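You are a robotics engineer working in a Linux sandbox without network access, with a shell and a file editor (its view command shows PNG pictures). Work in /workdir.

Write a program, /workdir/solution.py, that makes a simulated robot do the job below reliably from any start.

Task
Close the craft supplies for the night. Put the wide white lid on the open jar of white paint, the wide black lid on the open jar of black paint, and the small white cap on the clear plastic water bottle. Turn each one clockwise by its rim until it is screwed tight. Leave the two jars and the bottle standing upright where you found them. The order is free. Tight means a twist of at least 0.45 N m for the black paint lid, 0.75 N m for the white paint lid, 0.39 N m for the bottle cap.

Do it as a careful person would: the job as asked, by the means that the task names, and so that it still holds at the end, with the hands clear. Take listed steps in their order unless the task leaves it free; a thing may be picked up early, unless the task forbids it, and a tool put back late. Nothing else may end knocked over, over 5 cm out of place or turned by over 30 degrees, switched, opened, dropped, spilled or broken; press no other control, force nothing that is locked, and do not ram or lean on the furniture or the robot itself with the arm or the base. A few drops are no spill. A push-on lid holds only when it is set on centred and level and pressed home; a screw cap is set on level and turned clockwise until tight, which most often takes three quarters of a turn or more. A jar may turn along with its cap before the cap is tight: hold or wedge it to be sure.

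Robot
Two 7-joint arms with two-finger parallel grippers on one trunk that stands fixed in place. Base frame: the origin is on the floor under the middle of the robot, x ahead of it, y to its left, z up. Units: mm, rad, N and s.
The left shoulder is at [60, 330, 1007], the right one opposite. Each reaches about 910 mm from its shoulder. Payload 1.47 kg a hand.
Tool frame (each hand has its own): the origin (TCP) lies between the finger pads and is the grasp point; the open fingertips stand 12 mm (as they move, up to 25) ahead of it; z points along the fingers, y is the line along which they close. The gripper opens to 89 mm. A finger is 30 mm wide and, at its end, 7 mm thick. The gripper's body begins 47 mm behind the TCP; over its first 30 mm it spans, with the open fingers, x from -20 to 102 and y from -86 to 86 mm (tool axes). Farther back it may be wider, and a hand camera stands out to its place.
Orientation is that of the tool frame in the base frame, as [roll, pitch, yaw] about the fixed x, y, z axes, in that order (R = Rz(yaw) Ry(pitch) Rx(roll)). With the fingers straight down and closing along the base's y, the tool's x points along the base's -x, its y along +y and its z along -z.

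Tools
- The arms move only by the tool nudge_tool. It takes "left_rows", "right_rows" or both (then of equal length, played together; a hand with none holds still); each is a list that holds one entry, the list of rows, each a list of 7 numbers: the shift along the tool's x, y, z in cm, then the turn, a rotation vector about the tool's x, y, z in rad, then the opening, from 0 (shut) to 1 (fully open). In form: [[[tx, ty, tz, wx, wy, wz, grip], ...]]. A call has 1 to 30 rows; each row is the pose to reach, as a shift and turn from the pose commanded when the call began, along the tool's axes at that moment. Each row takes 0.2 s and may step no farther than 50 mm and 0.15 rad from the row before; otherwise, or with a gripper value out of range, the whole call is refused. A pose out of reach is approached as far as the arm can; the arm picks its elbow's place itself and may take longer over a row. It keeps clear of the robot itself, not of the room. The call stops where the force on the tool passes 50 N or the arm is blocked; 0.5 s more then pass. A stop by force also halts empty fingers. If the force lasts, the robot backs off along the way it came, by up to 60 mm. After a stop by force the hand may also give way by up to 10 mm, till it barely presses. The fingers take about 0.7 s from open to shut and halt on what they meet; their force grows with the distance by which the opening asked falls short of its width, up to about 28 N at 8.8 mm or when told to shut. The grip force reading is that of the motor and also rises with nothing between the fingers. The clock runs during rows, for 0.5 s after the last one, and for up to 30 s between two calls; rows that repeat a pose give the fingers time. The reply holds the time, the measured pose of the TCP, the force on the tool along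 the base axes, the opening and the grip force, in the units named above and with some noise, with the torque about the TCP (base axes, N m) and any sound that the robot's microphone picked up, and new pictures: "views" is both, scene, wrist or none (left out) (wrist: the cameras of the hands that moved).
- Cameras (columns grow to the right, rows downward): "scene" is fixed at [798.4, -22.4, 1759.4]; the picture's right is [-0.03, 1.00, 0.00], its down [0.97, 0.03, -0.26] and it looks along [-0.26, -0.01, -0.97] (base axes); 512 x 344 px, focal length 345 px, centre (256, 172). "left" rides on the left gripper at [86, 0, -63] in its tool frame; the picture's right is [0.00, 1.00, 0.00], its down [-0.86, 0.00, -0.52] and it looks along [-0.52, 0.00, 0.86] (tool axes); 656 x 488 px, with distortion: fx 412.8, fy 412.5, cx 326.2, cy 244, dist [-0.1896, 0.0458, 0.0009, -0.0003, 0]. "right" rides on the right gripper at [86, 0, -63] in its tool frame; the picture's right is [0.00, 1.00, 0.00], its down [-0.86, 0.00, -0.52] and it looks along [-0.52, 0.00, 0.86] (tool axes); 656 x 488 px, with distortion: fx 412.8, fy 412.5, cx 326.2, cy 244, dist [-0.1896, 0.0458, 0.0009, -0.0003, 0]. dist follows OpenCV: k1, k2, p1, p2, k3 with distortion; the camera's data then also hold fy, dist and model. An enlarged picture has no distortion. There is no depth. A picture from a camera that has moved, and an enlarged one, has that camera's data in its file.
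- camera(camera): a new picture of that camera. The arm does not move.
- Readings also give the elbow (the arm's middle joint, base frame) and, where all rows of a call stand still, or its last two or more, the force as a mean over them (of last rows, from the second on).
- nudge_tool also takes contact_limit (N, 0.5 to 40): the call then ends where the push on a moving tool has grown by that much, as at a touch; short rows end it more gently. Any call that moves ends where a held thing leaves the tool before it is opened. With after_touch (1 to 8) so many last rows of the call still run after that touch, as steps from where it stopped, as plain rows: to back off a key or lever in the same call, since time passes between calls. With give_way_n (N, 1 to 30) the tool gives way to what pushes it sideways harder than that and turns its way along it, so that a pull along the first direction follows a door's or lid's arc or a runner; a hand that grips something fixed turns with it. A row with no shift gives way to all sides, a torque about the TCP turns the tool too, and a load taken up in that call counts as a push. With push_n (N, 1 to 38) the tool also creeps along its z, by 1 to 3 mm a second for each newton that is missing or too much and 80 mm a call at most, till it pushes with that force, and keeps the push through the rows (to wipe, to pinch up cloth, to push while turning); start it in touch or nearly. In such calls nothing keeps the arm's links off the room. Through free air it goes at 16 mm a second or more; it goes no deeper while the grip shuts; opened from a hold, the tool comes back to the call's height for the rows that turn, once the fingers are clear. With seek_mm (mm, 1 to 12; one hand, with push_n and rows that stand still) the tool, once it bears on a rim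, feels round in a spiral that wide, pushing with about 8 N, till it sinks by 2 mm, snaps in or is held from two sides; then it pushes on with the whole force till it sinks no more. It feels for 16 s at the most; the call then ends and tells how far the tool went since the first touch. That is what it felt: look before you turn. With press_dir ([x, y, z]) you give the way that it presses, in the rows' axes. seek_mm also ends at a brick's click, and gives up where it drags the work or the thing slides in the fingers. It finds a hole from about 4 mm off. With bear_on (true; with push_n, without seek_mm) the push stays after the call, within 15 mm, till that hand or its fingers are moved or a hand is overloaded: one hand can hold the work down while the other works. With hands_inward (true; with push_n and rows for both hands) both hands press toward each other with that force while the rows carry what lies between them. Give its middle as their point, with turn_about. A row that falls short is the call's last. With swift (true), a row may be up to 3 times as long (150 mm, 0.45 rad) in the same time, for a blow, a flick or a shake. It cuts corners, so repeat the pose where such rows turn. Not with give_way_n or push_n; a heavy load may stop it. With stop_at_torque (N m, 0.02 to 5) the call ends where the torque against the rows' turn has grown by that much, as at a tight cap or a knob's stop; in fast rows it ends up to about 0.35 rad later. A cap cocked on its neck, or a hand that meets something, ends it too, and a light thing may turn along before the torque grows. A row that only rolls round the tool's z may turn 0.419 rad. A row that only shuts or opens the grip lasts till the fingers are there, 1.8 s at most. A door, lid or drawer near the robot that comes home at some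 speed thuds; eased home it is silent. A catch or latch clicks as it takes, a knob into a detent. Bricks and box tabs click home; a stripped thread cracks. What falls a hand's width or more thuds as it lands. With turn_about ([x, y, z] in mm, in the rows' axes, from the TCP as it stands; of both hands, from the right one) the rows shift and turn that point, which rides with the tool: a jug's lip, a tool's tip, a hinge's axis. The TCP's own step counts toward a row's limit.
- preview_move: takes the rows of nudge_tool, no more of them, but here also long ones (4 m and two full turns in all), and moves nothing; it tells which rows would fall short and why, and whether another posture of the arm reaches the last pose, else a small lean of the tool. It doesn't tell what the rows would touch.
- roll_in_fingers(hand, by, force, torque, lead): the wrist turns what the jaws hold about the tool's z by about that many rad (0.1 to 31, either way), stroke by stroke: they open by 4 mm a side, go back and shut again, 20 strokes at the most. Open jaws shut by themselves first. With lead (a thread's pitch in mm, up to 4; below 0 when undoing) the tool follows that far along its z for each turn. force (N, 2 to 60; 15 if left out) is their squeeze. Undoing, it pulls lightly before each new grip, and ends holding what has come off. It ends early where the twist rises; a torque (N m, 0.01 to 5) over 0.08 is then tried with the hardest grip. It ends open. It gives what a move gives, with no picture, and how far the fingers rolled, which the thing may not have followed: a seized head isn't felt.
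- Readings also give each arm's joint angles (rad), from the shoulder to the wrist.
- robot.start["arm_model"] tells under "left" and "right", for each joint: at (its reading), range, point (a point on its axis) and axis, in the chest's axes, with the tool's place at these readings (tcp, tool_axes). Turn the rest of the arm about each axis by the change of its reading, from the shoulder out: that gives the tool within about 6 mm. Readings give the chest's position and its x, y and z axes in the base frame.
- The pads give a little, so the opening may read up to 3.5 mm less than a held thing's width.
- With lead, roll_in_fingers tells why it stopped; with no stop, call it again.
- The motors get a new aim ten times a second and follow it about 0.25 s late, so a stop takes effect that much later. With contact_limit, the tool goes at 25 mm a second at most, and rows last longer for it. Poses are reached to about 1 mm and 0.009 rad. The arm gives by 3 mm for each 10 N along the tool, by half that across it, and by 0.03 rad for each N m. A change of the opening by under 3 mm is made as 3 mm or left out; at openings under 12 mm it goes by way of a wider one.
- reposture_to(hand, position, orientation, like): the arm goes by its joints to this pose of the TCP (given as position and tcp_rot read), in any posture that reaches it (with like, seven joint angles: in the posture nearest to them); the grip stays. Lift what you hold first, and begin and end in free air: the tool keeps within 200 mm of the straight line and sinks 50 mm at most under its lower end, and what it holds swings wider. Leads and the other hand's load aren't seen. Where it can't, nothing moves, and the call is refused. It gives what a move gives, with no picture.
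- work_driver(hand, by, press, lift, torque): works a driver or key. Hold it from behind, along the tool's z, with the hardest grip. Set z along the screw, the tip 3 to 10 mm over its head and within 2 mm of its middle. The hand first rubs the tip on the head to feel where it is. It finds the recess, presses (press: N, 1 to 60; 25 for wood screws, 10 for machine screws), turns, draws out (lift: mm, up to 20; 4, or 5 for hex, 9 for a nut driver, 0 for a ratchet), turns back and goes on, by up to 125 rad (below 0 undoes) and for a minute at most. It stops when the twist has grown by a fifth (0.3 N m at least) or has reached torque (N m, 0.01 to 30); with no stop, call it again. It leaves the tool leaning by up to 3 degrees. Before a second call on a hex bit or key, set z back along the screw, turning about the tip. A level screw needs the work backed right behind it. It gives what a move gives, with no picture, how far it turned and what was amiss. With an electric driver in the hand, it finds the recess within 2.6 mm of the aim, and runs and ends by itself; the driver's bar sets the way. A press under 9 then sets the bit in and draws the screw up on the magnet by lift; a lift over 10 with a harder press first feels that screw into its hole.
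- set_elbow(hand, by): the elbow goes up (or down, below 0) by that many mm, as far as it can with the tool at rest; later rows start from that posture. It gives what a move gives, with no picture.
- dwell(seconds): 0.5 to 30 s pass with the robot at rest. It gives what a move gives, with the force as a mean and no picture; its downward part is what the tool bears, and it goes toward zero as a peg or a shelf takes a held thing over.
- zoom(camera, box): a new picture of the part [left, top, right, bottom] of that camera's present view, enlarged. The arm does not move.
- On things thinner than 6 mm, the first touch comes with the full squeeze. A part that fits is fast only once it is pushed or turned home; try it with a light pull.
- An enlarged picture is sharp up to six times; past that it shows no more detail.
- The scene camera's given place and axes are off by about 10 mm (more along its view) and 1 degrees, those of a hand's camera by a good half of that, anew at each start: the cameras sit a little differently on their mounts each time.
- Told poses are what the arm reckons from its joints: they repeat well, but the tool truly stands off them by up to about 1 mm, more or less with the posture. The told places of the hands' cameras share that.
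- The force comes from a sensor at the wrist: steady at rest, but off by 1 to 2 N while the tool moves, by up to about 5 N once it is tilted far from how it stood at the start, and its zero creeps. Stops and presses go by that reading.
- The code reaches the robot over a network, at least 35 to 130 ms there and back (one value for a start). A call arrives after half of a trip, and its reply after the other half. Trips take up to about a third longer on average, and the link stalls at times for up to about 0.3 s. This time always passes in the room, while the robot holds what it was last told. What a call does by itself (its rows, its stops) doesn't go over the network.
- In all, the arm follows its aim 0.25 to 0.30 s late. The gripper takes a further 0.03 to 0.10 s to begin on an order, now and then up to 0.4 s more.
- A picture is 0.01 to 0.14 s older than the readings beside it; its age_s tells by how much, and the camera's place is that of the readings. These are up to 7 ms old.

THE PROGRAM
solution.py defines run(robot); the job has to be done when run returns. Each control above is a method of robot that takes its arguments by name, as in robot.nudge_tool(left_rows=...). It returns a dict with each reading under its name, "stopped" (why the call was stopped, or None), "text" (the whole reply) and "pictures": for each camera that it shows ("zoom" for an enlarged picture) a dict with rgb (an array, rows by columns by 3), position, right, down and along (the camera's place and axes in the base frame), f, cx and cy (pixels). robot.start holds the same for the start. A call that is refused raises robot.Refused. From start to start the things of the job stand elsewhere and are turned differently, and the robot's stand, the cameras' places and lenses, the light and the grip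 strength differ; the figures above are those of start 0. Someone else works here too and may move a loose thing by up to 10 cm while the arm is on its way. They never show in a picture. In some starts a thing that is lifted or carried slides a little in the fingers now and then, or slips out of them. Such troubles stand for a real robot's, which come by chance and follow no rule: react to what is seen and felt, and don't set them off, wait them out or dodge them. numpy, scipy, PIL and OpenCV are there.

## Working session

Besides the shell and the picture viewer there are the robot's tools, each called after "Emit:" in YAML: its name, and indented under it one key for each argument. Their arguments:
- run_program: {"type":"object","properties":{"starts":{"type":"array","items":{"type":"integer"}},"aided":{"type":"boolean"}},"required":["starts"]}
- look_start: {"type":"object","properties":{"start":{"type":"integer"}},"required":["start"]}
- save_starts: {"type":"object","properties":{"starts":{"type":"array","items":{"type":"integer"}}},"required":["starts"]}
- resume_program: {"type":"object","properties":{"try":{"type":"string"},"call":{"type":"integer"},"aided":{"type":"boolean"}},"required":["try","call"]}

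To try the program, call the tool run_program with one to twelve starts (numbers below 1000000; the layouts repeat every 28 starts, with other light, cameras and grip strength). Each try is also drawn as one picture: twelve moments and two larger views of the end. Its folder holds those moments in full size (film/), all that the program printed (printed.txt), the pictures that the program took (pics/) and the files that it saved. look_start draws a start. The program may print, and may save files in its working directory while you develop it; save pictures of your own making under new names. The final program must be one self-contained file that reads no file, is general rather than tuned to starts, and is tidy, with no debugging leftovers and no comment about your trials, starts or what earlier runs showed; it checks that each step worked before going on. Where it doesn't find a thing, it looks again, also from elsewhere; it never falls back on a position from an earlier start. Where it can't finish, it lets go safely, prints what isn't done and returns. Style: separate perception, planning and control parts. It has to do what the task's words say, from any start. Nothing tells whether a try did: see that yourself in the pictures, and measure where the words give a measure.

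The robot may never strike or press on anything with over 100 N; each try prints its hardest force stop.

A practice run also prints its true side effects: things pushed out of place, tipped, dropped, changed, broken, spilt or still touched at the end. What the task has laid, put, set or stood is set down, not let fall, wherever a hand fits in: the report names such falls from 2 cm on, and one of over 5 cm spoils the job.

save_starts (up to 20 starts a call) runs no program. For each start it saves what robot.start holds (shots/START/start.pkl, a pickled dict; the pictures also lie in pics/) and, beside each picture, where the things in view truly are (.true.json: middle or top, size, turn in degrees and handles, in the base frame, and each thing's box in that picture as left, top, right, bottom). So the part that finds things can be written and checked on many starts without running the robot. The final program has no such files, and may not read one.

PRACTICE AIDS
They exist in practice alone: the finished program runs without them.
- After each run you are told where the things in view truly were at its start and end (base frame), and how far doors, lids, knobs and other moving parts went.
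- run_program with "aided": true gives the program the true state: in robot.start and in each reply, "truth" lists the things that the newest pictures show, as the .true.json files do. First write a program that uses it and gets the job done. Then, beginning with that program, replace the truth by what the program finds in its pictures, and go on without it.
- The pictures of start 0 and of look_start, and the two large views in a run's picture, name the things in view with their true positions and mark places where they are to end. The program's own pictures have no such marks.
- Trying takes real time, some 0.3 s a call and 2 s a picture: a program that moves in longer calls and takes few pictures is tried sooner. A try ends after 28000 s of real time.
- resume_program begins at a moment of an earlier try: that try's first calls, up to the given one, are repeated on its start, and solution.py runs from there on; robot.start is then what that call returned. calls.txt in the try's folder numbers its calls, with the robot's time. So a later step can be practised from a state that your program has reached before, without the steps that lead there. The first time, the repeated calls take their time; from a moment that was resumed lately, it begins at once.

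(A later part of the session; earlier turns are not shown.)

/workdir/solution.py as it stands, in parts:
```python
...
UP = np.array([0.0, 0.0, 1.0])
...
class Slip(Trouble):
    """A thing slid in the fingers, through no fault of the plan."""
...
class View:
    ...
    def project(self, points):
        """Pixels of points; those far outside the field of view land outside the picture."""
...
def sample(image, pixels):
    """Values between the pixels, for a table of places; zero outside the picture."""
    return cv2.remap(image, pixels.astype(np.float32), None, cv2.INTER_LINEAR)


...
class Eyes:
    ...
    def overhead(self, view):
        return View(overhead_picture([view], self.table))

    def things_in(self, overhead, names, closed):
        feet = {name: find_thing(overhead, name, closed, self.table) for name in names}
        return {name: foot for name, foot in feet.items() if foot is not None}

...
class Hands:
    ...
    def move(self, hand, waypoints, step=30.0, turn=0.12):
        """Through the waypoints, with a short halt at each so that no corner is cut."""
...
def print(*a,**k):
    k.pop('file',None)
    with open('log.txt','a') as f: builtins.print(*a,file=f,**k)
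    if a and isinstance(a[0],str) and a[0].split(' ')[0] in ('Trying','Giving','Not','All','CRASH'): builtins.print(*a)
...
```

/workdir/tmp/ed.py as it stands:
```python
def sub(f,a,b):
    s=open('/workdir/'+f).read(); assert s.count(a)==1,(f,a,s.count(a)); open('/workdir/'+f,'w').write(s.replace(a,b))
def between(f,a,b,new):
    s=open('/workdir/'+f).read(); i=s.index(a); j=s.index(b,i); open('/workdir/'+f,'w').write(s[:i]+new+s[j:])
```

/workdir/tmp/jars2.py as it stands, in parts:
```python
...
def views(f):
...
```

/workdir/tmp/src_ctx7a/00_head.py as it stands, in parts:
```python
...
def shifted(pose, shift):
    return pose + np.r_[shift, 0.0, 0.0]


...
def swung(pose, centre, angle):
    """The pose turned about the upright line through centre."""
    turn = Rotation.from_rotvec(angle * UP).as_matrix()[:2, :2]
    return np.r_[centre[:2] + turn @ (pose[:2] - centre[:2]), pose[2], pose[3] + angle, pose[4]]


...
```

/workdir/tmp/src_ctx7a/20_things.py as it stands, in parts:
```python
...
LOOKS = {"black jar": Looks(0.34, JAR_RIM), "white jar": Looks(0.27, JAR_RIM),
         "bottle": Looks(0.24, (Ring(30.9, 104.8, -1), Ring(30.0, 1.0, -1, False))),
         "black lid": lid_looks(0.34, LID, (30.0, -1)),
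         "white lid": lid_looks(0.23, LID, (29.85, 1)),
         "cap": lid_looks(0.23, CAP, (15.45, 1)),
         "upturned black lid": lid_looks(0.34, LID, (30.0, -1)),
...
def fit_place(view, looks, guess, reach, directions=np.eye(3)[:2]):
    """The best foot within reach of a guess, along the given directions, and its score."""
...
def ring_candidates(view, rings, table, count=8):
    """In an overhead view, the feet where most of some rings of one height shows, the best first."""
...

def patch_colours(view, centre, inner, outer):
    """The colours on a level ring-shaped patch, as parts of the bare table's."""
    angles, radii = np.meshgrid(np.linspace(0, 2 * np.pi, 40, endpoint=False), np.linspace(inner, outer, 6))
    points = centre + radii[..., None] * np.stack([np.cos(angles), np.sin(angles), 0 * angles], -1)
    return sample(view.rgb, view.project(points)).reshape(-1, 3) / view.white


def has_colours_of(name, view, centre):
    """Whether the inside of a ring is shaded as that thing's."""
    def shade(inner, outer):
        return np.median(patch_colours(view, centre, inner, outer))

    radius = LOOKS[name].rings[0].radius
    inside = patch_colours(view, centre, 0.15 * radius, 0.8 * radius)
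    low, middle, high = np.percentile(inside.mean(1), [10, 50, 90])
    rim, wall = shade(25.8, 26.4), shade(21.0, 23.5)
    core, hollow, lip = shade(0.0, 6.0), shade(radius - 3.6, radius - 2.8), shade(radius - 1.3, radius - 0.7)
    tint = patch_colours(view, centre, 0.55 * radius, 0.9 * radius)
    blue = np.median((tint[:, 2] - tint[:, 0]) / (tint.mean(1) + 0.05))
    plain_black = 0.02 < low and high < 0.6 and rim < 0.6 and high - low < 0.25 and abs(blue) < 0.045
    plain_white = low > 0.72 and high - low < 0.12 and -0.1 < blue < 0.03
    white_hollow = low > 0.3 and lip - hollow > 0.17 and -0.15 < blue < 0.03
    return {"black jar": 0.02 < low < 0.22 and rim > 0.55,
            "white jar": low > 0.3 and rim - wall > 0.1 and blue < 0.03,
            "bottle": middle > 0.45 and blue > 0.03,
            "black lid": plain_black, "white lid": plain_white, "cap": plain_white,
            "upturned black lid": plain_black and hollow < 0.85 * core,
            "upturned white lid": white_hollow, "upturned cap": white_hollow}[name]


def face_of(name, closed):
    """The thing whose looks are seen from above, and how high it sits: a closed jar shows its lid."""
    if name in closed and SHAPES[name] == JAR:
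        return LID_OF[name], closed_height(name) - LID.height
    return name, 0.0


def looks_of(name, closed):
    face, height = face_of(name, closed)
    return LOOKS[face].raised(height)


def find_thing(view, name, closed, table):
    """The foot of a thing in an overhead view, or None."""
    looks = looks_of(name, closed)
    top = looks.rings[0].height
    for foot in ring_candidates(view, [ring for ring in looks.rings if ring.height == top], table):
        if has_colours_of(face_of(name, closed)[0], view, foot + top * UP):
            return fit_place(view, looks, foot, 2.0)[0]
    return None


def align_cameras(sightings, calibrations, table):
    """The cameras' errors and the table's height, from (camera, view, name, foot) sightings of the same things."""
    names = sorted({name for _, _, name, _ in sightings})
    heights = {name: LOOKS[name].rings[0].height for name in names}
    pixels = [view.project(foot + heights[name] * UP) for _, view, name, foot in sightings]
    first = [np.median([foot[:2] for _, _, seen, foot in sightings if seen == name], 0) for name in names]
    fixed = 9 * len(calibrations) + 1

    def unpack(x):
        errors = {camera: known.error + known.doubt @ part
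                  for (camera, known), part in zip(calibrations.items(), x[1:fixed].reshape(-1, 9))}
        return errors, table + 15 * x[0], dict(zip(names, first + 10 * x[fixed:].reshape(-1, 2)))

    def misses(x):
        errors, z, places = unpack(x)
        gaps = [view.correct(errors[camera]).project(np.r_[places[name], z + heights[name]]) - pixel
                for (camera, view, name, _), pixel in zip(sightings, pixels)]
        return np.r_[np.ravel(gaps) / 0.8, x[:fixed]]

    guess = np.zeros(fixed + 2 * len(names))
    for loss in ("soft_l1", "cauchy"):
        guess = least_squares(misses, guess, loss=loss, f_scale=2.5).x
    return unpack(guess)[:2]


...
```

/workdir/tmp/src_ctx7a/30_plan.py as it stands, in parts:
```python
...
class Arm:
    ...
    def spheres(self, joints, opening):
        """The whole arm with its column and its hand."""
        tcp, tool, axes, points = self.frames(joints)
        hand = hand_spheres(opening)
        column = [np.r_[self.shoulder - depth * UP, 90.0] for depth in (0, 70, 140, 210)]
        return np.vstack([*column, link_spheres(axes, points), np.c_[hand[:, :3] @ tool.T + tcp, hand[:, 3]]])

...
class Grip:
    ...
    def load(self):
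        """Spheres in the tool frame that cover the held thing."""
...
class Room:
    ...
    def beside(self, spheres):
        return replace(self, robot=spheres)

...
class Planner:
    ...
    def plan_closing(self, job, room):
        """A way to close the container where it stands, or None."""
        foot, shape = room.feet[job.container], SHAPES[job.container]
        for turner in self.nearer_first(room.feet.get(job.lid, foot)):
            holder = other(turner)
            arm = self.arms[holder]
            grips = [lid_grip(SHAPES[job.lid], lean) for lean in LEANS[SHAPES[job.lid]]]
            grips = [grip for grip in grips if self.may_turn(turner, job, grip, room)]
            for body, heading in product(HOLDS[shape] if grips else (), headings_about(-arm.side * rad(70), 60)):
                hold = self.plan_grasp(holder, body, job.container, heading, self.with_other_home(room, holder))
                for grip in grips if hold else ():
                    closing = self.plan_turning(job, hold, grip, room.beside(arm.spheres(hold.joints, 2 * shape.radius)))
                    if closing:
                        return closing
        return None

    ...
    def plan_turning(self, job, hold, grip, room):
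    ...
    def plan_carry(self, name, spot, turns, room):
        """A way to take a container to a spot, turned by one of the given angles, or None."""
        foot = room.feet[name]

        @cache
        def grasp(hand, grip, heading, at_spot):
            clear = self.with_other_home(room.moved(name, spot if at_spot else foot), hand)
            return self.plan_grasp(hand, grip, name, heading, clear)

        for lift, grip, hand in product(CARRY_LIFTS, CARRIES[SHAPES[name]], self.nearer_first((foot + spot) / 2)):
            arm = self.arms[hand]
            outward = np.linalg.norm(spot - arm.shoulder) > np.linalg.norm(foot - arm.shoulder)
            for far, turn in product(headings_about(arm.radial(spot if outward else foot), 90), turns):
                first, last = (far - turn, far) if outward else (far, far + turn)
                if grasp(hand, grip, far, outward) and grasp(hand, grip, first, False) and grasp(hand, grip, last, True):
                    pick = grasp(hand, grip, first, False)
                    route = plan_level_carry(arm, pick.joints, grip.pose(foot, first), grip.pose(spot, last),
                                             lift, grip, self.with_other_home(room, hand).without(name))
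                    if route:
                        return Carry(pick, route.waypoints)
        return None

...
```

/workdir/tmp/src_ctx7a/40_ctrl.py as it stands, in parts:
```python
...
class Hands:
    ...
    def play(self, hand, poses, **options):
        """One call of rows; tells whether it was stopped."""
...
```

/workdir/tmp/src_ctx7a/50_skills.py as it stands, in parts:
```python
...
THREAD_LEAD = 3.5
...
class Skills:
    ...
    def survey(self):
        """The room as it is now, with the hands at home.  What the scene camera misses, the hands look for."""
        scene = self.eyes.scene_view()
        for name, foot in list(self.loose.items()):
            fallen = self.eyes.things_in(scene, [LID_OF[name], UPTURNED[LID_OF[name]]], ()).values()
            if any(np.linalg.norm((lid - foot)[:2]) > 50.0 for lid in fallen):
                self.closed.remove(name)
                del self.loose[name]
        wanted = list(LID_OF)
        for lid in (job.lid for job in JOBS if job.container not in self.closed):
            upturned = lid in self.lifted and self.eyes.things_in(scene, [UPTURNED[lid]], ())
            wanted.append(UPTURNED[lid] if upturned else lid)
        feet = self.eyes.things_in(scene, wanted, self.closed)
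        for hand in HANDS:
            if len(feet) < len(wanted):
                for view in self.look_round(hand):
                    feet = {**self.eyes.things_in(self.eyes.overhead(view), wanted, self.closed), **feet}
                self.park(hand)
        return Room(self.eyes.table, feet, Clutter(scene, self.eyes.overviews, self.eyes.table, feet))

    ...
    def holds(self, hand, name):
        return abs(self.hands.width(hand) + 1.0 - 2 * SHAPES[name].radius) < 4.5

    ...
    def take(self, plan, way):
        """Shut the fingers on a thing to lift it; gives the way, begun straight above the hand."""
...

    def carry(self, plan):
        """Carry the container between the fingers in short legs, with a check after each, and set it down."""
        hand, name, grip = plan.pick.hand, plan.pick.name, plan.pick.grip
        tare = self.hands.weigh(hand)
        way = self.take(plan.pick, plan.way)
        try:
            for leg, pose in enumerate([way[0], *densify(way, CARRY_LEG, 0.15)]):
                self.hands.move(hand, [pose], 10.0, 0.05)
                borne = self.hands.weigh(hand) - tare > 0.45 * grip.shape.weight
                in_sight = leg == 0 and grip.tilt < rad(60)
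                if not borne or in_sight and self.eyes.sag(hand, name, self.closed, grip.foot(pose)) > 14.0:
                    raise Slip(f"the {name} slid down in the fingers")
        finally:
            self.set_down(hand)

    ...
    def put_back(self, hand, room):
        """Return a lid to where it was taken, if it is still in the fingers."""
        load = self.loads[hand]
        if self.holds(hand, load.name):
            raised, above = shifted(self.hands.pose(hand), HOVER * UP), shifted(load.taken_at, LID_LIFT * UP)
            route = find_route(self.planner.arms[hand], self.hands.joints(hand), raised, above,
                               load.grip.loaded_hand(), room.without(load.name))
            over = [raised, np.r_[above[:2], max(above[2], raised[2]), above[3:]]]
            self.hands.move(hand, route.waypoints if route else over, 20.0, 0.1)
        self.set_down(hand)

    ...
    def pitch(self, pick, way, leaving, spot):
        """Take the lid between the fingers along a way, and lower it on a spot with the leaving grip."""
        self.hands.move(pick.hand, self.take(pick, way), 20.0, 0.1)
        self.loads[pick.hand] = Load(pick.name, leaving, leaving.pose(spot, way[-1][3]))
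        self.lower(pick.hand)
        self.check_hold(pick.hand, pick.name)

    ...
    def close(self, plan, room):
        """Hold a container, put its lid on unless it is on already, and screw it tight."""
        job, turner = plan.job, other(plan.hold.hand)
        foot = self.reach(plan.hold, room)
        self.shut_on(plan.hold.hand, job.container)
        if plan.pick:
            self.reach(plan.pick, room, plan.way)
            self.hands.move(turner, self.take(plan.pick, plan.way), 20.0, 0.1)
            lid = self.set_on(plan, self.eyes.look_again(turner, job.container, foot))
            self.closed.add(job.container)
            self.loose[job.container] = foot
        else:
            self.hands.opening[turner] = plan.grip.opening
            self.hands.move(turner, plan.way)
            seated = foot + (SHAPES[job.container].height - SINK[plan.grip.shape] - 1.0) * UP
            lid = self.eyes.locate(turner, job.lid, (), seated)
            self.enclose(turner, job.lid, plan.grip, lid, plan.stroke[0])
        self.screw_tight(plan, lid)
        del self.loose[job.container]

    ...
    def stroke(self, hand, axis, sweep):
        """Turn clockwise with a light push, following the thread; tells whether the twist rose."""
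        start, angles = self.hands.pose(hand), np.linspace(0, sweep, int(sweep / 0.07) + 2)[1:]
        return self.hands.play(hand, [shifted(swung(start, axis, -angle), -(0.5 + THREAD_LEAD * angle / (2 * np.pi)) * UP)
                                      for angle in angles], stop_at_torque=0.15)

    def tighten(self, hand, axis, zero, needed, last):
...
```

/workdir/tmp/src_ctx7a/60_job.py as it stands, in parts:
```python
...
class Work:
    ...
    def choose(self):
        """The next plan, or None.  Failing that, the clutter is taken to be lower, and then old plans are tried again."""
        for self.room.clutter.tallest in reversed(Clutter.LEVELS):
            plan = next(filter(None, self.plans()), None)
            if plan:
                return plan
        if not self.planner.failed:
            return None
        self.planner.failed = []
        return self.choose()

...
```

```bash
cd /workdir && cp solution.py tmp/old_solution.py && python3 - <<'E'
import sys; sys.path.insert(0,'tmp')
from ed import sub,between
s=open('src/20_things.py').read()
a=s.index('def patch_colours'); b=s.index('def face_of')
new='''def patch_colours(view, centre, inner, outer):
    """The colours on a level ring-shaped patch, as parts of the bare table's; each row is a circle."""
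    angles, radii = np.meshgrid(np.linspace(0, 2 * np.pi, 40, endpoint=False), np.linspace(inner, outer, 6))
    points = centre + radii[..., None] * np.stack([np.cos(angles), np.sin(angles), 0 * angles], -1)
    return sample(view.rgb, view.project(points)) / view.white


def has_colours_of(name, view, centre):
    """Whether a ring and its inside are shaded as that thing's.

    Black paint may glare like white, but it also shows as a band through its jar's shoulder.
    """
    def shades(inner, outer, below=0.0):
        return patch_colours(view, centre - below * UP, inner, outer).mean(2)

    def shade(inner, outer):
        return np.median(shades(inner, outer))

    radius = LOOKS[name].rings[0].radius
    low, middle, high = np.percentile(shades(0.15 * radius, 0.8 * radius), [10, 50, 90])
    rim, wall = shade(25.8, 26.4), shade(21.0, 23.5)
    core, hollow, lip = shade(0.0, 6.0), shade(radius - 3.6, radius - 2.8), shade(radius - 1.3, radius - 0.7)
    tint = patch_colours(view, centre, 0.55 * radius, 0.9 * radius)
    blue = np.median((tint[..., 2] - tint[..., 0]) / (tint.mean(2) + 0.05))
    open_jar = np.percentile(shades(24.5, 27.5).max(0), 5) > 0.73 and rim - wall > 0.1
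    black_paint = low < 0.22 or np.percentile(shades(27.5, 30.5, 11.7), 20) < 0.42
    plain_black = 0.02 < low and high < 0.6 and rim < 0.6 and high - low < 0.25 and abs(blue) < 0.045
    plain_white = low > 0.72 and high - low < 0.12 and -0.1 < blue < 0.03
    white_hollow = low > 0.3 and lip - hollow > 0.17 and -0.15 < blue < 0.03
    return {"black jar": open_jar and black_paint,
            "white jar": open_jar and not black_paint and low > 0.3 and blue < 0.03,
            "bottle": middle > 0.45 and blue > 0.03,
            "black lid": plain_black, "white lid": plain_white, "cap": plain_white,
            "upturned black lid": plain_black and hollow < 0.85 * core,
            "upturned white lid": white_hollow, "upturned cap": white_hollow}[name]


'''
open('src/20_things.py','w').write(s[:a]+new+s[b:])
sub('src/20_things.py','''def align_cameras(''','''def merged_finds(feet, more):
    """The feet of some things, with those of more things that stand apart from them."""
    apart = {name: foot for name, foot in more.items()
             if all(np.linalg.norm(foot - known) > 30.0 for known in feet.values())}
    return {**apart, **feet}


def align_cameras(''')
sub('src/50_skills.py','''feet = {**self.eyes.things_in(self.eyes.overhead(view), wanted, self.closed), **feet}''','''feet = merged_finds(feet, self.eyes.things_in(self.eyes.overhead(view), wanted, self.closed))''')
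E
./build.sh; cat > tmp/reg.py <<'E'
import pickle,glob,sys,re,numpy as np,cv2,json,os,collections,warnings
warnings.simplefilter('ignore')
sys.path.insert(0,'/workdir'); sys.path.insert(0,'/workdir/tmp'); import solution as S
from jars2 import views
from multiprocessing import Pool
def one(f):
    d,V=views(f); out=[]; feet=dict(d['feet'])
    if not V: return out
    if 'start79' in f: feet['white jar']=np.array([592.,280,d['table']])
    for n,ft in feet.items():
        g=S.find_thing(V[0][1],n,d['closed'],d['table'])
        out.append(('scene',n+('*' if n in d['closed'] else ''),'miss' if g is None else 'ok' if np.linalg.norm(g-ft)<8 else 'WRONG',f))
    if len(V)==7 and int(f[5:8])>=37:
        found=[{n:g for n in feet for g in [S.find_thing(v,n,(),d['table'])] if g is not None} for _,v in V[1:]]
        for n,ft in feet.items():
            known={m:g for m,g in feet.items() if m!=n}
            for more in found: known=S.merged_finds(known,more)
            g=known.get(n)
            out.append(('hand',n,'miss' if g is None else 'ok' if np.linalg.norm(g-ft)<8 else 'WRONG',f))
    return out
if __name__=='__main__':
    fs=sorted(glob.glob('runs/0[234]*/*_survey.pkl')); R=sum(Pool(2).map(one,fs),[])
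    for k,c in sorted(collections.Counter(r[:3] for r in R).items()): print(k,c)
    for r in R:
        if r[2]=='WRONG' or r[2]=='miss' and r[0]=='hand': print(r)
    pickle.dump(R,open('tmp/reg.pkl','wb'))
E
time python3 tmp/reg.py
```

```text
1774 lines
('hand', 'black jar', 'ok') 30
('hand', 'black lid', 'WRONG') 12
('hand', 'black lid', 'ok') 18
('hand', 'bottle', 'ok') 30
('hand', 'cap', 'WRONG') 1
('hand', 'cap', 'ok') 29
('hand', 'white jar', 'ok') 30
('hand', 'white lid', 'ok') 30
('scene', 'black jar', 'ok') 218
('scene', 'black jar*', 'miss') 1
('scene', 'black jar*', 'ok') 281
('scene', 'black lid', 'miss') 9
('scene', 'black lid', 'ok') 157
('scene', 'bottle', 'ok') 423
('scene', 'bottle*', 'ok') 77
('scene', 'cap', 'ok') 401
('scene', 'upturned black lid', 'ok') 48
('scene', 'upturned cap', 'ok') 20
('scene', 'upturned white lid', 'ok') 29
('scene', 'white jar', 'ok') 293
('scene', 'white jar*', 'ok') 207
('scene', 'white lid', 'ok') 258
('hand', 'black lid', 'WRONG', 'runs/037_start66/01_survey.pkl')
('hand', 'black lid', 'WRONG', 'runs/037_start71/01_survey.pkl')
('hand', 'black lid', 'WRONG', 'runs/037_start73/01_survey.pkl')
('hand', 'black lid', 'WRONG', 'runs/039_start76/01_survey.pkl')
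('hand', 'cap', 'WRONG', 'runs/040_start66/01_survey.pkl')
('hand', 'black lid', 'WRONG', 'runs/040_start71/01_survey.pkl')
('hand', 'black lid', 'WRONG', 'runs/040_start76/01_survey.pkl')
('hand', 'black lid', 'WRONG', 'runs/040_start79/01_survey.pkl')
('hand', 'black lid', 'WRONG', 'runs/041_start73/01_survey.pkl')
('hand', 'black lid', 'WRONG', 'runs/041_start84/01_survey.pkl')
('hand', 'black lid', 'WRONG', 'runs/041_start85/01_survey.pkl')
('hand', 'black lid', 'WRONG', 'runs/041_start86/01_survey.pkl')
('hand', 'black lid', 'WRONG', 'runs/041_start89/01_survey.pkl')
real	3m51.395s
user	6m59.909s
sys	0m10.333s
```

```bash
cd /workdir && cat > tmp/reg2.py <<'E'
import pickle,sys,numpy as np,cv2,warnings
warnings.simplefilter('ignore'); np.set_printoptions(precision=2,suppress=True,linewidth=220)
sys.path.insert(0,'/workdir'); sys.path.insert(0,'/workdir/tmp'); import solution as S
from jars2 import views
R=pickle.load(open('tmp/reg.pkl','rb')); ims=[]
def crop(v,p,t):
    im=cv2.resize(cv2.getRectSubPix(v.rgb.astype(np.uint8),(120,120),tuple(map(float,v.project(p)))),None,fx=1.5,fy=1.5); cv2.putText(im,t,(2,14),0,.5,(255,0,0),1); ims.append(im)
def feats(v,c):
    sh=lambda a,b:S.patch_colours(v,c,a,b).mean(2); t=S.patch_colours(v,c,16.5,27)
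    return np.percentile(sh(4.5,24),[10,50,90]),round(float(np.median(sh(25.8,26.4))),2),round(float(np.median((t[...,2]-t[...,0])/(t.mean(2)+.05))),3)
for cam,n,res,f in R:
    if res=='ok': continue
    d,V=views(f); ft=d['feet'][n.strip('*')]; h=S.looks_of(n.strip('*'),d['closed']).rings[0].height
    if cam=='scene':
        v=V[0][1]; c=S.ring_candidates(v,S.looks_of(n.strip('*'),d['closed']).rings[:1],d['table'])
        print(len(ims),f[5:-4],n,'cand',[round(float(np.linalg.norm(x-ft))) for x in c],feats(v,ft+h*S.UP)); crop(v,ft+h*S.UP,'S%d'%len(ims))
    else:
        for _,v in V[1:]:
            g=S.find_thing(v,n,(),d['table'])
            if g is not None and all(np.linalg.norm(g-k)>30 for m,k in d['feet'].items() if m!=n):
                print(len(ims),f[5:-4],n,'off',(g-ft)[:2],'score %.2f'%S.fit_place(v,S.LOOKS[n],g,1.)[1],feats(v,g+h*S.UP)); crop(v,g+h*S.UP,'H%d'%len(ims)); break
while len(ims)%8: ims.append(ims[0]*0)
cv2.imwrite('tmp/a.png',np.vstack([np.hstack(ims[i:i+8]) for i in range(0,len(ims),8)])[...,::-1])
E
python3 tmp/reg2.py
```

```text
0 027_start20/15_survey black jar* cand [] (array([0.26, 0.27, 0.28]), 0.27, 0.024)
1 037_start66/01_survey black lid off [3.02 9.3 ] score 0.35 (array([0.2 , 0.21, 0.23]), 0.2, 0.035)
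2 037_start66/06_survey black lid cand [] (array([0.09, 0.11, 0.86]), 0.63, -0.037)
3 037_start66/08_survey black lid cand [] (array([0.09, 0.11, 0.87]), 0.64, -0.038)
4 037_start66/09_survey black lid cand [] (array([0.09, 0.11, 0.86]), 0.63, -0.038)
5 037_start66/10_survey black lid cand [] (array([0.09, 0.11, 0.86]), 0.6, -0.037)
6 037_start66/13_survey black lid cand [] (array([0.09, 0.11, 0.86]), 0.63, -0.037)
7 037_start71/01_survey black lid off [1.34 8.58] score 0.31 (array([0.24, 0.29, 0.31]), 0.24, 0.021)
8 037_start71/13_survey black lid cand [] (array([0.19, 0.71, 0.87]), 0.85, 0.006)
9 037_start73/01_survey black lid off [-0.81  9.65] score 0.34 (array([0.28, 0.38, 0.42]), 0.29, 0.016)
10 037_start76/08_survey black lid cand [] (array([0.19, 0.73, 0.89]), 0.85, 0.001)
11 037_start76/09_survey black lid cand [] (array([0.19, 0.73, 0.89]), 0.84, 0.002)
12 037_start76/10_survey black lid cand [] (array([0.2 , 0.72, 0.89]), 0.84, 0.001)
13 039_start76/01_survey black lid off [-0.57  8.18] score 0.36 (array([0.28, 0.36, 0.4 ]), 0.29, 0.019)
14 040_start66/01_survey cap off [352.8  -28.74] score 0.24 (array([0.19, 0.95, 1.01]), 0.31, 0.026)
15 040_start71/01_survey black lid off [1.48 9.23] score 0.31 (array([0.24, 0.29, 0.31]), 0.25, 0.02)
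16 040_start76/01_survey black lid off [-0.73  8.18] score 0.35 (array([0.29, 0.36, 0.4 ]), 0.3, 0.019)
17 040_start79/01_survey black lid off [-0.01  8.3 ] score 0.37 (array([0.28, 0.35, 0.39]), 0.27, 0.015)
18 041_start73/01_survey black lid off [-0.01  9.12] score 0.35 (array([0.28, 0.38, 0.42]), 0.29, 0.015)
19 041_start84/01_survey black lid off [-1.46 10.41] score 0.36 (array([0.3 , 0.39, 0.43]), 0.31, 0.003)
20 041_start85/01_survey black lid off [-1.33  8.04] score 0.38 (array([0.36, 0.47, 0.51]), 0.38, 0.03)
21 041_start86/01_survey black lid off [ 3.18 86.07] score 0.27 (array([0.08, 0.13, 0.33]), 0.3, -0.029)
22 041_start89/01_survey black lid off [-1.54  8.  ] score 0.36 (array([0.3 , 0.37, 0.41]), 0.3, 0.01)
```

View /workdir/tmp/a.png

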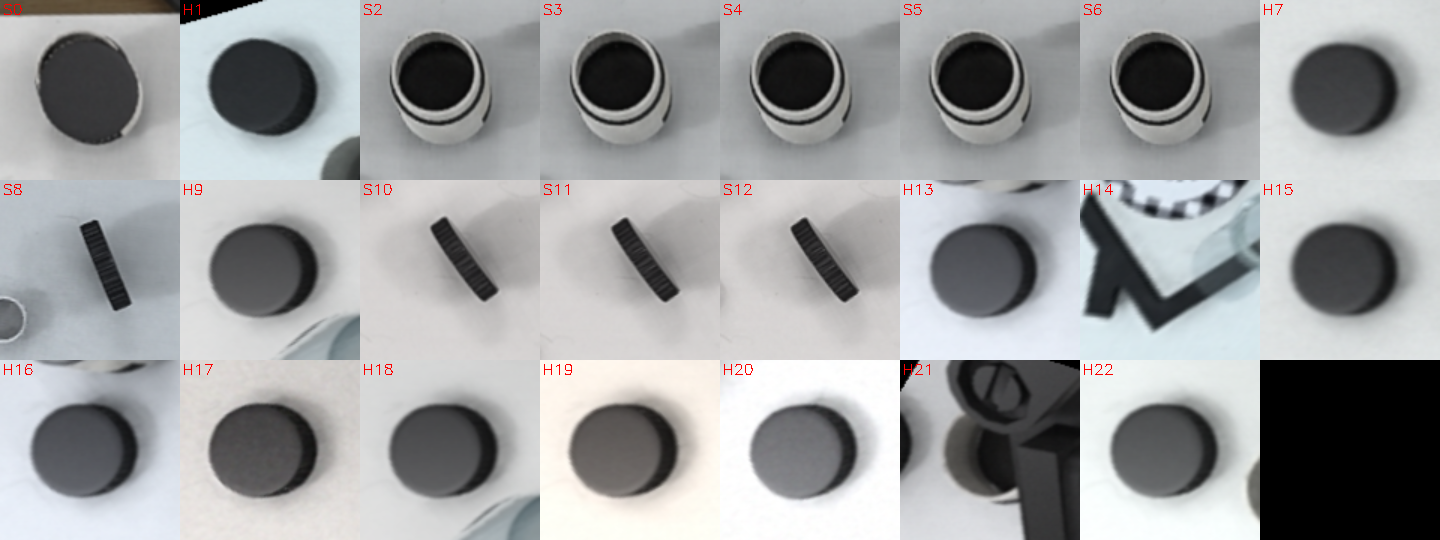

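```bash
cd /workdir && cat > tmp/reg3.py <<'E'
import pickle,glob,sys,numpy as np,collections,warnings,json
warnings.simplefilter('ignore'); np.set_printoptions(precision=1,suppress=True,linewidth=220)
sys.path.insert(0,'/workdir'); sys.path.insert(0,'/workdir/tmp'); import solution as S
from jars2 import views
from multiprocessing import Pool
def one(f):
    d,V=views(f); out=[]; feet=dict(d['feet'])
    if 'start79' in f: feet['white jar']=np.array([592.,280,d['table']])
    for cam,v in V:
        for n,ft in feet.items():
            looks=S.looks_of(n,d['closed']); top=looks.rings[0].height
            for foot in S.ring_candidates(v,[r for r in looks.rings if r.height==top],d['table']):
                if S.has_colours_of(S.face_of(n,d['closed'])[0],v,foot+top*S.UP):
                    fits=[S.fit_place(v,looks,foot,r) for r in (2.,10.)]
                    out.append(('scene' if cam=='scene' else 'hand',n+('*' if n in d['closed'] else ''),[np.linalg.norm(g[0]-ft) for g in fits],fits[1][1],f)); break
    return out
if __name__=='__main__':
    fs=sorted(glob.glob('runs/040*/01_survey.pkl')+glob.glob('runs/041*/0[1357]_survey.pkl')+glob.glob('runs/037*/01_survey.pkl')); R=sum(Pool(2).map(one,fs),[])
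    G=collections.defaultdict(list)
    for r in R: G[r[:2]].append(r)
    for k,L in sorted(G.items()):
        E=np.array([r[2] for r in L]); near=E[:,0]<30; sc=np.array([r[3] for r in L])
        print(k,len(L),'far',(~near).sum(),np.round(sc[~near],2).tolist(),'err2',np.percentile(E[near,0],[50,90,100]),'err10',np.percentile(E[near,1],[50,90,100]),'score',np.round(np.percentile(sc[near],[0,5,50]),2).tolist())
E
time python3 tmp/reg3.py
```

```text
('hand', 'black jar') 83 far 0 [] err2 [0.7 1.6 5.3] err10 [0.7 1.6 5.3] score [0.33, 0.35, 0.5]
('hand', 'black lid') 74 far 4 [0.54, 0.61, 0.31, 0.27] err2 [ 0.9  9.2 12.5] err10 [0.7 1.5 9.1] score [0.33, 0.49, 0.61]
('hand', 'bottle') 108 far 0 [] err2 [0.9 2.  4.7] err10 [0.9 2.  4.7] score [0.25, 0.27, 0.41]
('hand', 'cap') 129 far 5 [0.27, 0.24, 0.24, 0.26, 0.27] err2 [0.8 1.7 3.9] err10 [0.8 1.7 3.9] score [0.33, 0.39, 0.49]
('hand', 'white jar') 89 far 0 [] err2 [0.7 1.4 3.2] err10 [0.7 1.4 3.2] score [0.3, 0.31, 0.42]
('hand', 'white lid') 91 far 0 [] err2 [0.7 1.3 1.9] err10 [0.7 1.3 1.9] score [0.3, 0.38, 0.5]
('scene', 'black jar') 28 far 0 [] err2 [0.  0.  1.4] err10 [0.  0.  1.4] score [0.63, 0.64, 0.76]
('scene', 'black jar*') 21 far 0 [] err2 [0. 0. 0.] err10 [0.  0.  0.1] score [0.64, 0.65, 0.72]
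('scene', 'black lid') 28 far 0 [] err2 [0. 0. 0.] err10 [0. 0. 0.] score [0.64, 0.64, 0.69]
('scene', 'bottle') 48 far 0 [] err2 [0. 0. 0.] err10 [0. 0. 0.] score [0.34, 0.37, 0.46]
('scene', 'bottle*') 1 far 0 [] err2 [0. 0. 0.] err10 [0. 0. 0.] score [0.58, 0.58, 0.58]
('scene', 'cap') 48 far 0 [] err2 [0.  0.  0.2] err10 [0.  0.  0.2] score [0.51, 0.51, 0.58]
('scene', 'white jar') 37 far 0 [] err2 [0.  0.  1.3] err10 [0.  0.  1.3] score [0.51, 0.54, 0.63]
('scene', 'white jar*') 12 far 0 [] err2 [0. 0. 0.] err10 [0. 0. 0.] score [0.43, 0.43, 0.48]
('scene', 'white lid') 37 far 0 [] err2 [0.  0.  0.2] err10 [0.  0.  0.2] score [0.56, 0.57, 0.6]
real	1m28.422s
user	2m33.727s
sys	0m2.361s
```

```bash
cd /workdir && python3 - <<'E'
import sys; sys.path.insert(0,'tmp')
from ed import sub
sub('src/20_things.py','return fit_place(view, looks, foot, 2.0)[0]','return fit_place(view, looks, foot, 10.0)[0]')
sub('src/50_skills.py','''    def carry(self, plan):''','''    def convey(self, hand, way):
        """Move along a way with a lid in the fingers."""
        name = self.loads[hand].name
        try:
            self.hands.move(hand, way, 20.0, 0.1)
        except Trouble as trouble:
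            raise trouble if self.holds(hand, name) else Slip(f"the {name} slipped out of the fingers")

    def carry(self, plan):''')
sub('src/50_skills.py','self.hands.move(hand, route.waypoints if route else over, 20.0, 0.1)','self.convey(hand, route.waypoints if route else over)')
sub('src/50_skills.py','self.hands.move(pick.hand, self.take(pick, way), 20.0, 0.1)','self.convey(pick.hand, self.take(pick, way))')
sub('src/50_skills.py','self.hands.move(turner, self.take(plan.pick, plan.way), 20.0, 0.1)','self.convey(turner, self.take(plan.pick, plan.way))')
E
./build.sh; awk 'length>120{print FILENAME":"FNR": "length}' src/*.py; python3 - <<'E'
import ast,re,collections
s=open('solution.py').read(); t=ast.parse(s)
names=collections.Counter(re.findall(r'[A-Za-z_]\w*',s))
defs=set()
for n in ast.walk(t):
    if isinstance(n,(ast.FunctionDef,ast.ClassDef)): defs.add(n.name)
    elif isinstance(n,(ast.Import,ast.ImportFrom)): defs|={(a.asname or a.name) for a in n.names}
    elif isinstance(n,ast.Name) and isinstance(n.ctx,ast.Store): defs.add(n.id)
    elif isinstance(n,ast.Attribute) and isinstance(n.ctx,ast.Store): defs.add(n.attr)
print([d for d in defs if names[d]<2])
for f in ast.walk(t):
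    if isinstance(f,ast.FunctionDef):
        st={n.id for n in ast.walk(f) if isinstance(n,ast.Name) and isinstance(n.ctx,ast.Store)}|{a.arg for a in f.args.args}
        ld={n.id for n in ast.walk(f) if isinstance(n,ast.Name) and isinstance(n.ctx,ast.Load)}
        u=st-ld-{'_','self'}
        if u: print(f.name,u)
E
```

```text
1782 lines
src/30_plan.py:383: 121
src/30_plan.py:442: 121
src/50_skills.py:304: 122
src/60_job.py:69: 122
[]
```

```bash
cd /workdir && python3 - <<'E'
import sys; sys.path.insert(0,'tmp')
from ed import sub
sub('src/30_plan.py','''                for grip in grips if hold else ():
                    closing = self.plan_turning(job, hold, grip, room.beside(arm.spheres(hold.joints, 2 * shape.radius)))
''','''                for grip in grips if hold else ():
                    holding = arm.spheres(hold.joints, 2 * shape.radius)
                    closing = self.plan_turning(job, hold, grip, room.beside(holding))
''')
sub('src/30_plan.py','''                if grasp(hand, grip, far, outward) and grasp(hand, grip, first, False) and grasp(hand, grip, last, True):
''','''                if all(grasp(hand, grip, *end) for end in ((far, outward), (first, False), (last, True))):
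''')
sub('src/50_skills.py','''        return self.hands.play(hand, [shifted(swung(start, axis, -angle), -(0.5 + THREAD_LEAD * angle / (2 * np.pi)) * UP)
                                      for angle in angles], stop_at_torque=0.15)
''','''        poses = [shifted(swung(start, axis, -angle), -(0.5 + THREAD_LEAD * angle / (2 * np.pi)) * UP)
                 for angle in angles]
        return self.hands.play(hand, poses, stop_at_torque=0.15)
''')
sub('src/60_job.py','''"""The next plan, or None.  Failing that, the clutter is taken to be lower, and then old plans are tried again."""''','''"""The next plan, or None.  If need be, the clutter is taken to be lower, and old plans are tried again."""''')
E
./build.sh dev; awk 'length>120{print FILENAME":"FNR": "length}' src/*.py; rm -rf tmp/src_ctx7b; cp -r src tmp/src_ctx7b
```

```text
1904 lines
```

Emit:
run_program:
  starts: [79,82,90,91,92,93,94,95,96,97,98,99]
  aided: true

```text
start 79: the program ran to its end; ended at 789 s after 508 calls; force stops 0; side effects: none; picture: runs/042_start79/film.png
truly, at the start (base frame, mm): white paint jar middle [592.0, 280.0, 793.0], turned -104.0 degrees; black paint jar middle [797.0, 31.0, 793.0], turned 100.0 degrees; water bottle middle [737.0, -103.0, 854.0], turned -180.0 degrees; white paint lid middle [530.0, 170.0, 766.0], turned -90.0 degrees; black paint lid middle [530.0, -170.0, 766.0], turned -90.0 degrees
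truly, at the end (base frame, mm): white paint jar middle [593.0, 279.0, 793.0], turned -105.0 degrees; black paint jar middle [798.0, 31.0, 793.0], turned 101.0 degrees; water bottle middle [737.0, -102.0, 854.0], turned -178.0 degrees; white paint lid middle [593.0, 279.0, 823.0], turned 13.0 degrees
truly, parts that move: loaded glue stick slides from 0 (shut) to 126 (open) mm: 0 at the start, 0 to 0 on the way, 0 at the end; glue gun trigger turns from 0 (shut) to 17 (open) degrees: -0 at the start, -0 to -0 on the way, -0 at the end
All three lids are screwed tight.

start 82: the program ran to its end; ended at 586 s after 365 calls; force stops 0; side effects: none; picture: runs/042_start82/film.png
truly, at the start (base frame, mm): white paint jar middle [404.0, 12.0, 793.0], turned 156.0 degrees; black paint jar middle [589.0, -225.0, 793.0], turned -99.0 degrees; water bottle middle [608.0, 84.0, 854.0], turned 84.0 degrees; white paint lid middle [480.0, 220.0, 766.0], turned -90.0 degrees; black paint lid middle [480.0, -120.0, 766.0], turned -90.0 degrees
truly, at the end (base frame, mm): white paint jar middle [405.0, 12.0, 793.0], turned 143.0 degrees; black paint jar middle [588.0, -226.0, 793.0], turned -100.0 degrees; water bottle middle [608.0, 84.0, 854.0], turned 84.0 degrees; black paint lid middle [588.0, -226.0, 823.0], turned 27.0 degrees; bottle cap middle [608.0, 84.0, 944.0], turned 3.0 degrees
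truly, parts that move: loaded glue stick slides from 0 (shut) to 126 (open) mm: 0 at the start, 0 to 0 on the way, 0 at the end; glue gun trigger turns from 0 (shut) to 17 (open) degrees: -0 at the start, -0 to -0 on the way, -0 at the end
All three lids are screwed tight.

start 90: the program ran to its end; ended at 620 s after 384 calls; force stops 0; side effects: none; picture: runs/042_start90/film.png
truly, at the start (base frame, mm): white paint jar middle [751.0, -37.0, 793.0], turned 3.0 degrees; black paint jar middle [394.0, -278.0, 793.0], turned -38.0 degrees; water bottle middle [549.0, -95.0, 854.0], turned -44.0 degrees; black paint lid middle [480.0, -220.0, 766.0], turned -90.0 degrees; white paint lid middle [480.0, 120.0, 766.0], turned -90.0 degrees; bottle cap middle [620.0, -180.0, 768.0], turned -90.0 degrees; high digit cube middle [695.0, -245.0, 774.0], turned -73.0 degrees
truly, at the end (base frame, mm): white paint jar middle [751.0, -37.0, 793.0], turned 7.0 degrees; black paint jar middle [393.0, -278.0, 793.0], turned -40.0 degrees; water bottle middle [548.0, -96.0, 854.0], turned -44.0 degrees; black paint lid middle [393.0, -278.0, 823.0], turned 7.0 degrees; bottle cap middle [548.0, -96.0, 944.0], turned 11.0 degrees
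truly, parts that move: loaded glue stick slides from 0 (shut) to 126 (open) mm: 0 at the start, 0 to 0 on the way, 0 at the end; glue gun trigger turns from 0 (shut) to 17 (open) degrees: -0 at the start, -0 to -0 on the way, -0 at the end
All three lids are screwed tight.

start 91: the program ran to its end; ended at 576 s after 335 calls; force stops 0; side effects: none; picture: runs/042_start91/film.png
truly, at the start (base frame, mm): white paint jar middle [454.0, 22.0, 793.0], turned -46.0 degrees; black paint jar middle [420.0, -134.0, 793.0], turned 96.0 degrees; water bottle middle [619.0, 135.0, 854.0], turned -31.0 degrees; black paint lid middle [530.0, -120.0, 766.0], turned -90.0 degrees
truly, at the end (base frame, mm): white paint jar middle [454.0, 21.0, 793.0], turned -45.0 degrees; black paint jar middle [419.0, -135.0, 793.0], turned 95.0 degrees; water bottle middle [619.0, 135.0, 854.0], turned -33.0 degrees; black paint lid middle [419.0, -135.0, 823.0], turned 10.0 degrees; bottle cap middle [619.0, 135.0, 944.0], turned -48.0 degrees
truly, parts that move: loaded glue stick slides from 0 (shut) to 126 (open) mm: 0 at the start, 0 to 0 on the way, 0 at the end; glue gun trigger turns from 0 (shut) to 17 (open) degrees: -0 at the start, -0 to -0 on the way, -0 at the end
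Trying again, because the right arm has no room in the posture that it has taken.
All three lids are screwed tight.

start 92: the program ran to its end; ended at 601 s after 387 calls; force stops 0; side effects: none; picture: runs/042_start92/film.png
truly, at the start (base frame, mm): white paint jar middle [425.0, -3.0, 793.0], turned 98.0 degrees; black paint jar middle [541.0, -257.0, 793.0], turned 23.0 degrees; water bottle middle [841.0, 14.0, 854.0], turned -143.0 degrees; black paint lid middle [530.0, -170.0, 766.0], turned -90.0 degrees; white paint lid middle [530.0, 170.0, 766.0], turned -90.0 degrees; bottle cap middle [670.0, -130.0, 768.0], turned -90.0 degrees
truly, at the end (base frame, mm): white paint jar middle [425.0, -3.0, 793.0], turned 97.0 degrees; black paint jar middle [543.0, -258.0, 793.0], turned 22.0 degrees; water bottle middle [845.0, 10.0, 854.0], turned -142.0 degrees; black paint lid middle [543.0, -258.0, 823.0], turned 15.0 degrees
truly, parts that move: loaded glue stick slides from 0 (shut) to 126 (open) mm: 0 at the start, 0 to 0 on the way, 0 at the end; glue gun trigger turns from 0 (shut) to 17 (open) degrees: -0 at the start, -0 to -0 on the way, -0 at the end
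Trying again, because the bottle slid down in the fingers.
All three lids are screwed tight.

start 93: the program ran to its end; ended at 645 s after 386 calls; force stops 0; side effects: none; picture: runs/042_start93/film.png
truly, at the start (base frame, mm): white paint jar middle [494.0, 275.0, 793.0], turned 177.0 degrees; black paint jar middle [609.0, 43.0, 793.0], turned 163.0 degrees; water bottle middle [859.0, 74.0, 854.0], turned 54.0 degrees; black paint lid middle [530.0, -170.0, 766.0], turned -90.0 degrees; white paint lid middle [530.0, 170.0, 766.0], turned -90.0 degrees; bottle cap middle [670.0, -130.0, 768.0], turned -90.0 degrees
truly, at the end (base frame, mm): white paint jar middle [494.0, 272.0, 793.0], turned 169.0 degrees; black paint jar middle [611.0, 44.0, 793.0], turned 161.0 degrees; water bottle middle [859.0, 73.0, 854.0], turned 55.0 degrees; white paint lid middle [494.0, 272.0, 823.0], turned 23.0 degrees
truly, parts that move: loaded glue stick slides from 0 (shut) to 126 (open) mm: 0 at the start, 0 to 0 on the way, 0 at the end; glue gun trigger turns from 0 (shut) to 17 (open) degrees: -0 at the start, -0 to -0 on the way, -0 at the end
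All three lids are screwed tight.

start 94: the program ran to its end; ended at 589 s after 363 calls; force stops 0; side effects: none; picture: runs/042_start94/film.png
truly, at the start (base frame, mm): white paint jar middle [366.0, 203.0, 793.0], turned -77.0 degrees; black paint jar middle [451.0, -105.0, 793.0], turned -96.0 degrees; water bottle middle [729.0, 14.0, 854.0], turned 174.0 degrees; black paint lid middle [380.0, -220.0, 766.0], turned -90.0 degrees; bottle cap middle [520.0, -180.0, 768.0], turned -90.0 degrees; white paint lid middle [380.0, 120.0, 766.0], turned -90.0 degrees; high digit cube middle [595.0, -245.0, 774.0], turned -73.0 degrees; wood offcut middle [569.0, 41.0, 764.0], turned -105.0 degrees
truly, at the end (base frame, mm): white paint jar middle [365.0, 202.0, 793.0], turned -85.0 degrees; black paint jar middle [451.0, -106.0, 793.0], turned -97.0 degrees; water bottle middle [731.0, 12.0, 854.0], turned 177.0 degrees; white paint lid middle [365.0, 202.0, 823.0], turned 3.0 degrees; rough plaque middle [580.0, 430.0, 766.0], turned -95.0 degrees; black paint lid middle [451.0, -106.0, 823.0], turned 13.0 degrees; high digit cube middle [595.0, -245.0, 774.0], turned -73.0 degrees; blank plaque middle [585.0, 230.0, 766.0], turned -86.0 degrees
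truly, parts that move: loaded glue stick slides from 0 (shut) to 126 (open) mm: 0 at the start, 0 to 0 on the way, 0 at the end; glue gun trigger turns from 0 (shut) to 17 (open) degrees: -0 at the start, -0 to -0 on the way, -0 at the end; feed carriage slides from 0 (shut) to 5 (open) mm: -0 at the start, -0 to -0 on the way, -0 at the end
All three lids are screwed tight.

start 95: the program ran to its end; ended at 664 s after 415 calls; force stops 0; side effects: none; picture: runs/042_start95/film.png
truly, at the start (base frame, mm): white paint jar middle [492.0, 306.0, 793.0], turned 172.0 degrees; black paint jar middle [395.0, -63.0, 793.0], turned -5.0 degrees; water bottle middle [436.0, 18.0, 854.0], turned -180.0 degrees; black paint lid middle [480.0, -120.0, 766.0], turned -90.0 degrees; white paint lid middle [480.0, 220.0, 766.0], turned -90.0 degrees
truly, at the end (base frame, mm): white paint jar middle [495.0, 308.0, 793.0], turned 170.0 degrees; black paint jar middle [395.0, -63.0, 793.0], turned -5.0 degrees; water bottle middle [436.0, 18.0, 854.0], turned -179.0 degrees; white paint lid middle [495.0, 308.0, 823.0], turned -5.0 degrees; bottle cap middle [436.0, 18.0, 944.0], turned 17.0 degrees; black paint lid middle [395.0, -63.0, 823.0], turned 56.0 degrees
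truly, parts that move: loaded glue stick slides from 0 (shut) to 126 (open) mm: 0 at the start, 0 to 0 on the way, 0 at the end; glue gun trigger turns from 0 (shut) to 17 (open) degrees: -0 at the start, -0 to -0 on the way, -0 at the end
Trying again, because the black jar slid down in the fingers.
All three lids are screwed tight.

start 96: the program ran to its end; ended at 855 s after 528 calls; force stops 0; side effects: none; picture: runs/042_start96/film.png
truly, at the start (base frame, mm): white paint jar middle [392.0, 53.0, 793.0], turned -57.0 degrees; black paint jar middle [464.0, -73.0, 793.0], turned -104.0 degrees; water bottle middle [820.0, 96.0, 854.0], turned 89.0 degrees; black paint lid middle [480.0, -170.0, 766.0], turned -90.0 degrees; white paint lid middle [480.0, 170.0, 766.0], turned -90.0 degrees; bottle cap middle [620.0, -130.0, 768.0], turned -90.0 degrees
truly, at the end (base frame, mm): white paint jar middle [393.0, 55.0, 793.0], turned -66.0 degrees; black paint jar middle [464.0, -74.0, 793.0], turned -102.0 degrees; water bottle middle [823.0, 96.0, 854.0], turned 88.0 degrees; white paint lid middle [393.0, 55.0, 823.0], turned -5.0 degrees; black paint lid middle [464.0, -74.0, 823.0], turned -3.0 degrees
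truly, parts that move: loaded glue stick slides from 0 (shut) to 126 (open) mm: 0 at the start, 0 to 0 on the way, 0 at the end; glue gun trigger turns from 0 (shut) to 17 (open) degrees: -0 at the start, -0 to -0 on the way, -0 at the end
Trying again, because the black lid slipped out of the fingers.
Trying again, because the cap slipped out of the fingers.
Trying again, because the right hand fell short of its aim.
All three lids are screwed tight.

start 97: the program ran to its end; ended at 741 s after 478 calls; force stops 0; side effects: none; picture: runs/042_start97/film.png
truly, at the start (base frame, mm): white paint jar middle [721.0, 30.0, 793.0], turned 22.0 degrees; black paint jar middle [387.0, 137.0, 793.0], turned -66.0 degrees; water bottle middle [810.0, 155.0, 854.0], turned -60.0 degrees; black paint lid middle [480.0, -120.0, 766.0], turned -90.0 degrees; bottle cap middle [620.0, -80.0, 768.0], turned -90.0 degrees; white paint lid middle [480.0, 220.0, 766.0], turned -90.0 degrees
truly, at the end (base frame, mm): white paint jar middle [721.0, 29.0, 793.0], turned 22.0 degrees; black paint jar middle [387.0, 137.0, 793.0], turned -66.0 degrees; water bottle middle [810.0, 155.0, 854.0], turned -49.0 degrees; black paint lid middle [387.0, 137.0, 823.0], turned 7.0 degrees
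truly, parts that move: loaded glue stick slides from 0 (shut) to 126 (open) mm: 0 at the start, 0 to 0 on the way, 0 at the end; glue gun trigger turns from 0 (shut) to 17 (open) degrees: -0 at the start, -0 to -0 on the way, -0 at the end
All three lids are screwed tight.

start 98: the program ran to its end; ended at 565 s after 330 calls; force stops 0; side effects: none; picture: runs/042_start98/film.png
truly, at the start (base frame, mm): white paint jar middle [393.0, 235.0, 793.0], turned -154.0 degrees; black paint jar middle [457.0, 7.0, 793.0], turned -60.0 degrees; water bottle middle [576.0, 34.0, 854.0], turned 120.0 degrees; black paint lid middle [480.0, -170.0, 766.0], turned -90.0 degrees; white paint lid middle [480.0, 170.0, 766.0], turned -90.0 degrees; bottle cap middle [620.0, -130.0, 768.0], turned -90.0 degrees
truly, at the end (base frame, mm): white paint jar middle [392.0, 236.0, 793.0], turned -155.0 degrees; black paint jar middle [456.0, 5.0, 793.0], turned -58.0 degrees; water bottle middle [576.0, 34.0, 854.0], turned 120.0 degrees; white paint lid middle [392.0, 236.0, 823.0], turned 30.0 degrees
truly, parts that move: loaded glue stick slides from 0 (shut) to 126 (open) mm: 0 at the start, 0 to 0 on the way, 0 at the end; glue gun trigger turns from 0 (shut) to 17 (open) degrees: -0 at the start, -0 to -0 on the way, -0 at the end
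All three lids are screwed tight.

start 99: the program ran to its end; ended at 490 s after 283 calls; force stops 0; side effects: none; picture: runs/042_start99/film.png
truly, at the start (base frame, mm): white paint jar middle [411.0, -63.0, 793.0], turned 27.0 degrees; black paint jar middle [414.0, 40.0, 793.0], turned 78.0 degrees; water bottle middle [647.0, -21.0, 854.0], turned 84.0 degrees; white paint lid middle [480.0, 120.0, 766.0], turned -90.0 degrees; black paint lid middle [480.0, -220.0, 766.0], turned -90.0 degrees
truly, at the end (base frame, mm): white paint jar middle [411.0, -62.0, 793.0], turned 25.0 degrees; black paint jar middle [413.0, 38.0, 793.0], turned 75.0 degrees; water bottle middle [647.0, -21.0, 854.0], turned 84.0 degrees; white paint lid middle [411.0, -62.0, 823.0], turned 5.0 degrees; black paint lid middle [413.0, 38.0, 823.0], turned 4.0 degrees
truly, parts that move: loaded glue stick slides from 0 (shut) to 126 (open) mm: 0 at the start, 0 to 0 on the way, 0 at the end; glue gun trigger turns from 0 (shut) to 17 (open) degrees: -0 at the start, -0 to -0 on the way, -0 at the end
All three lids are screwed tight.
```

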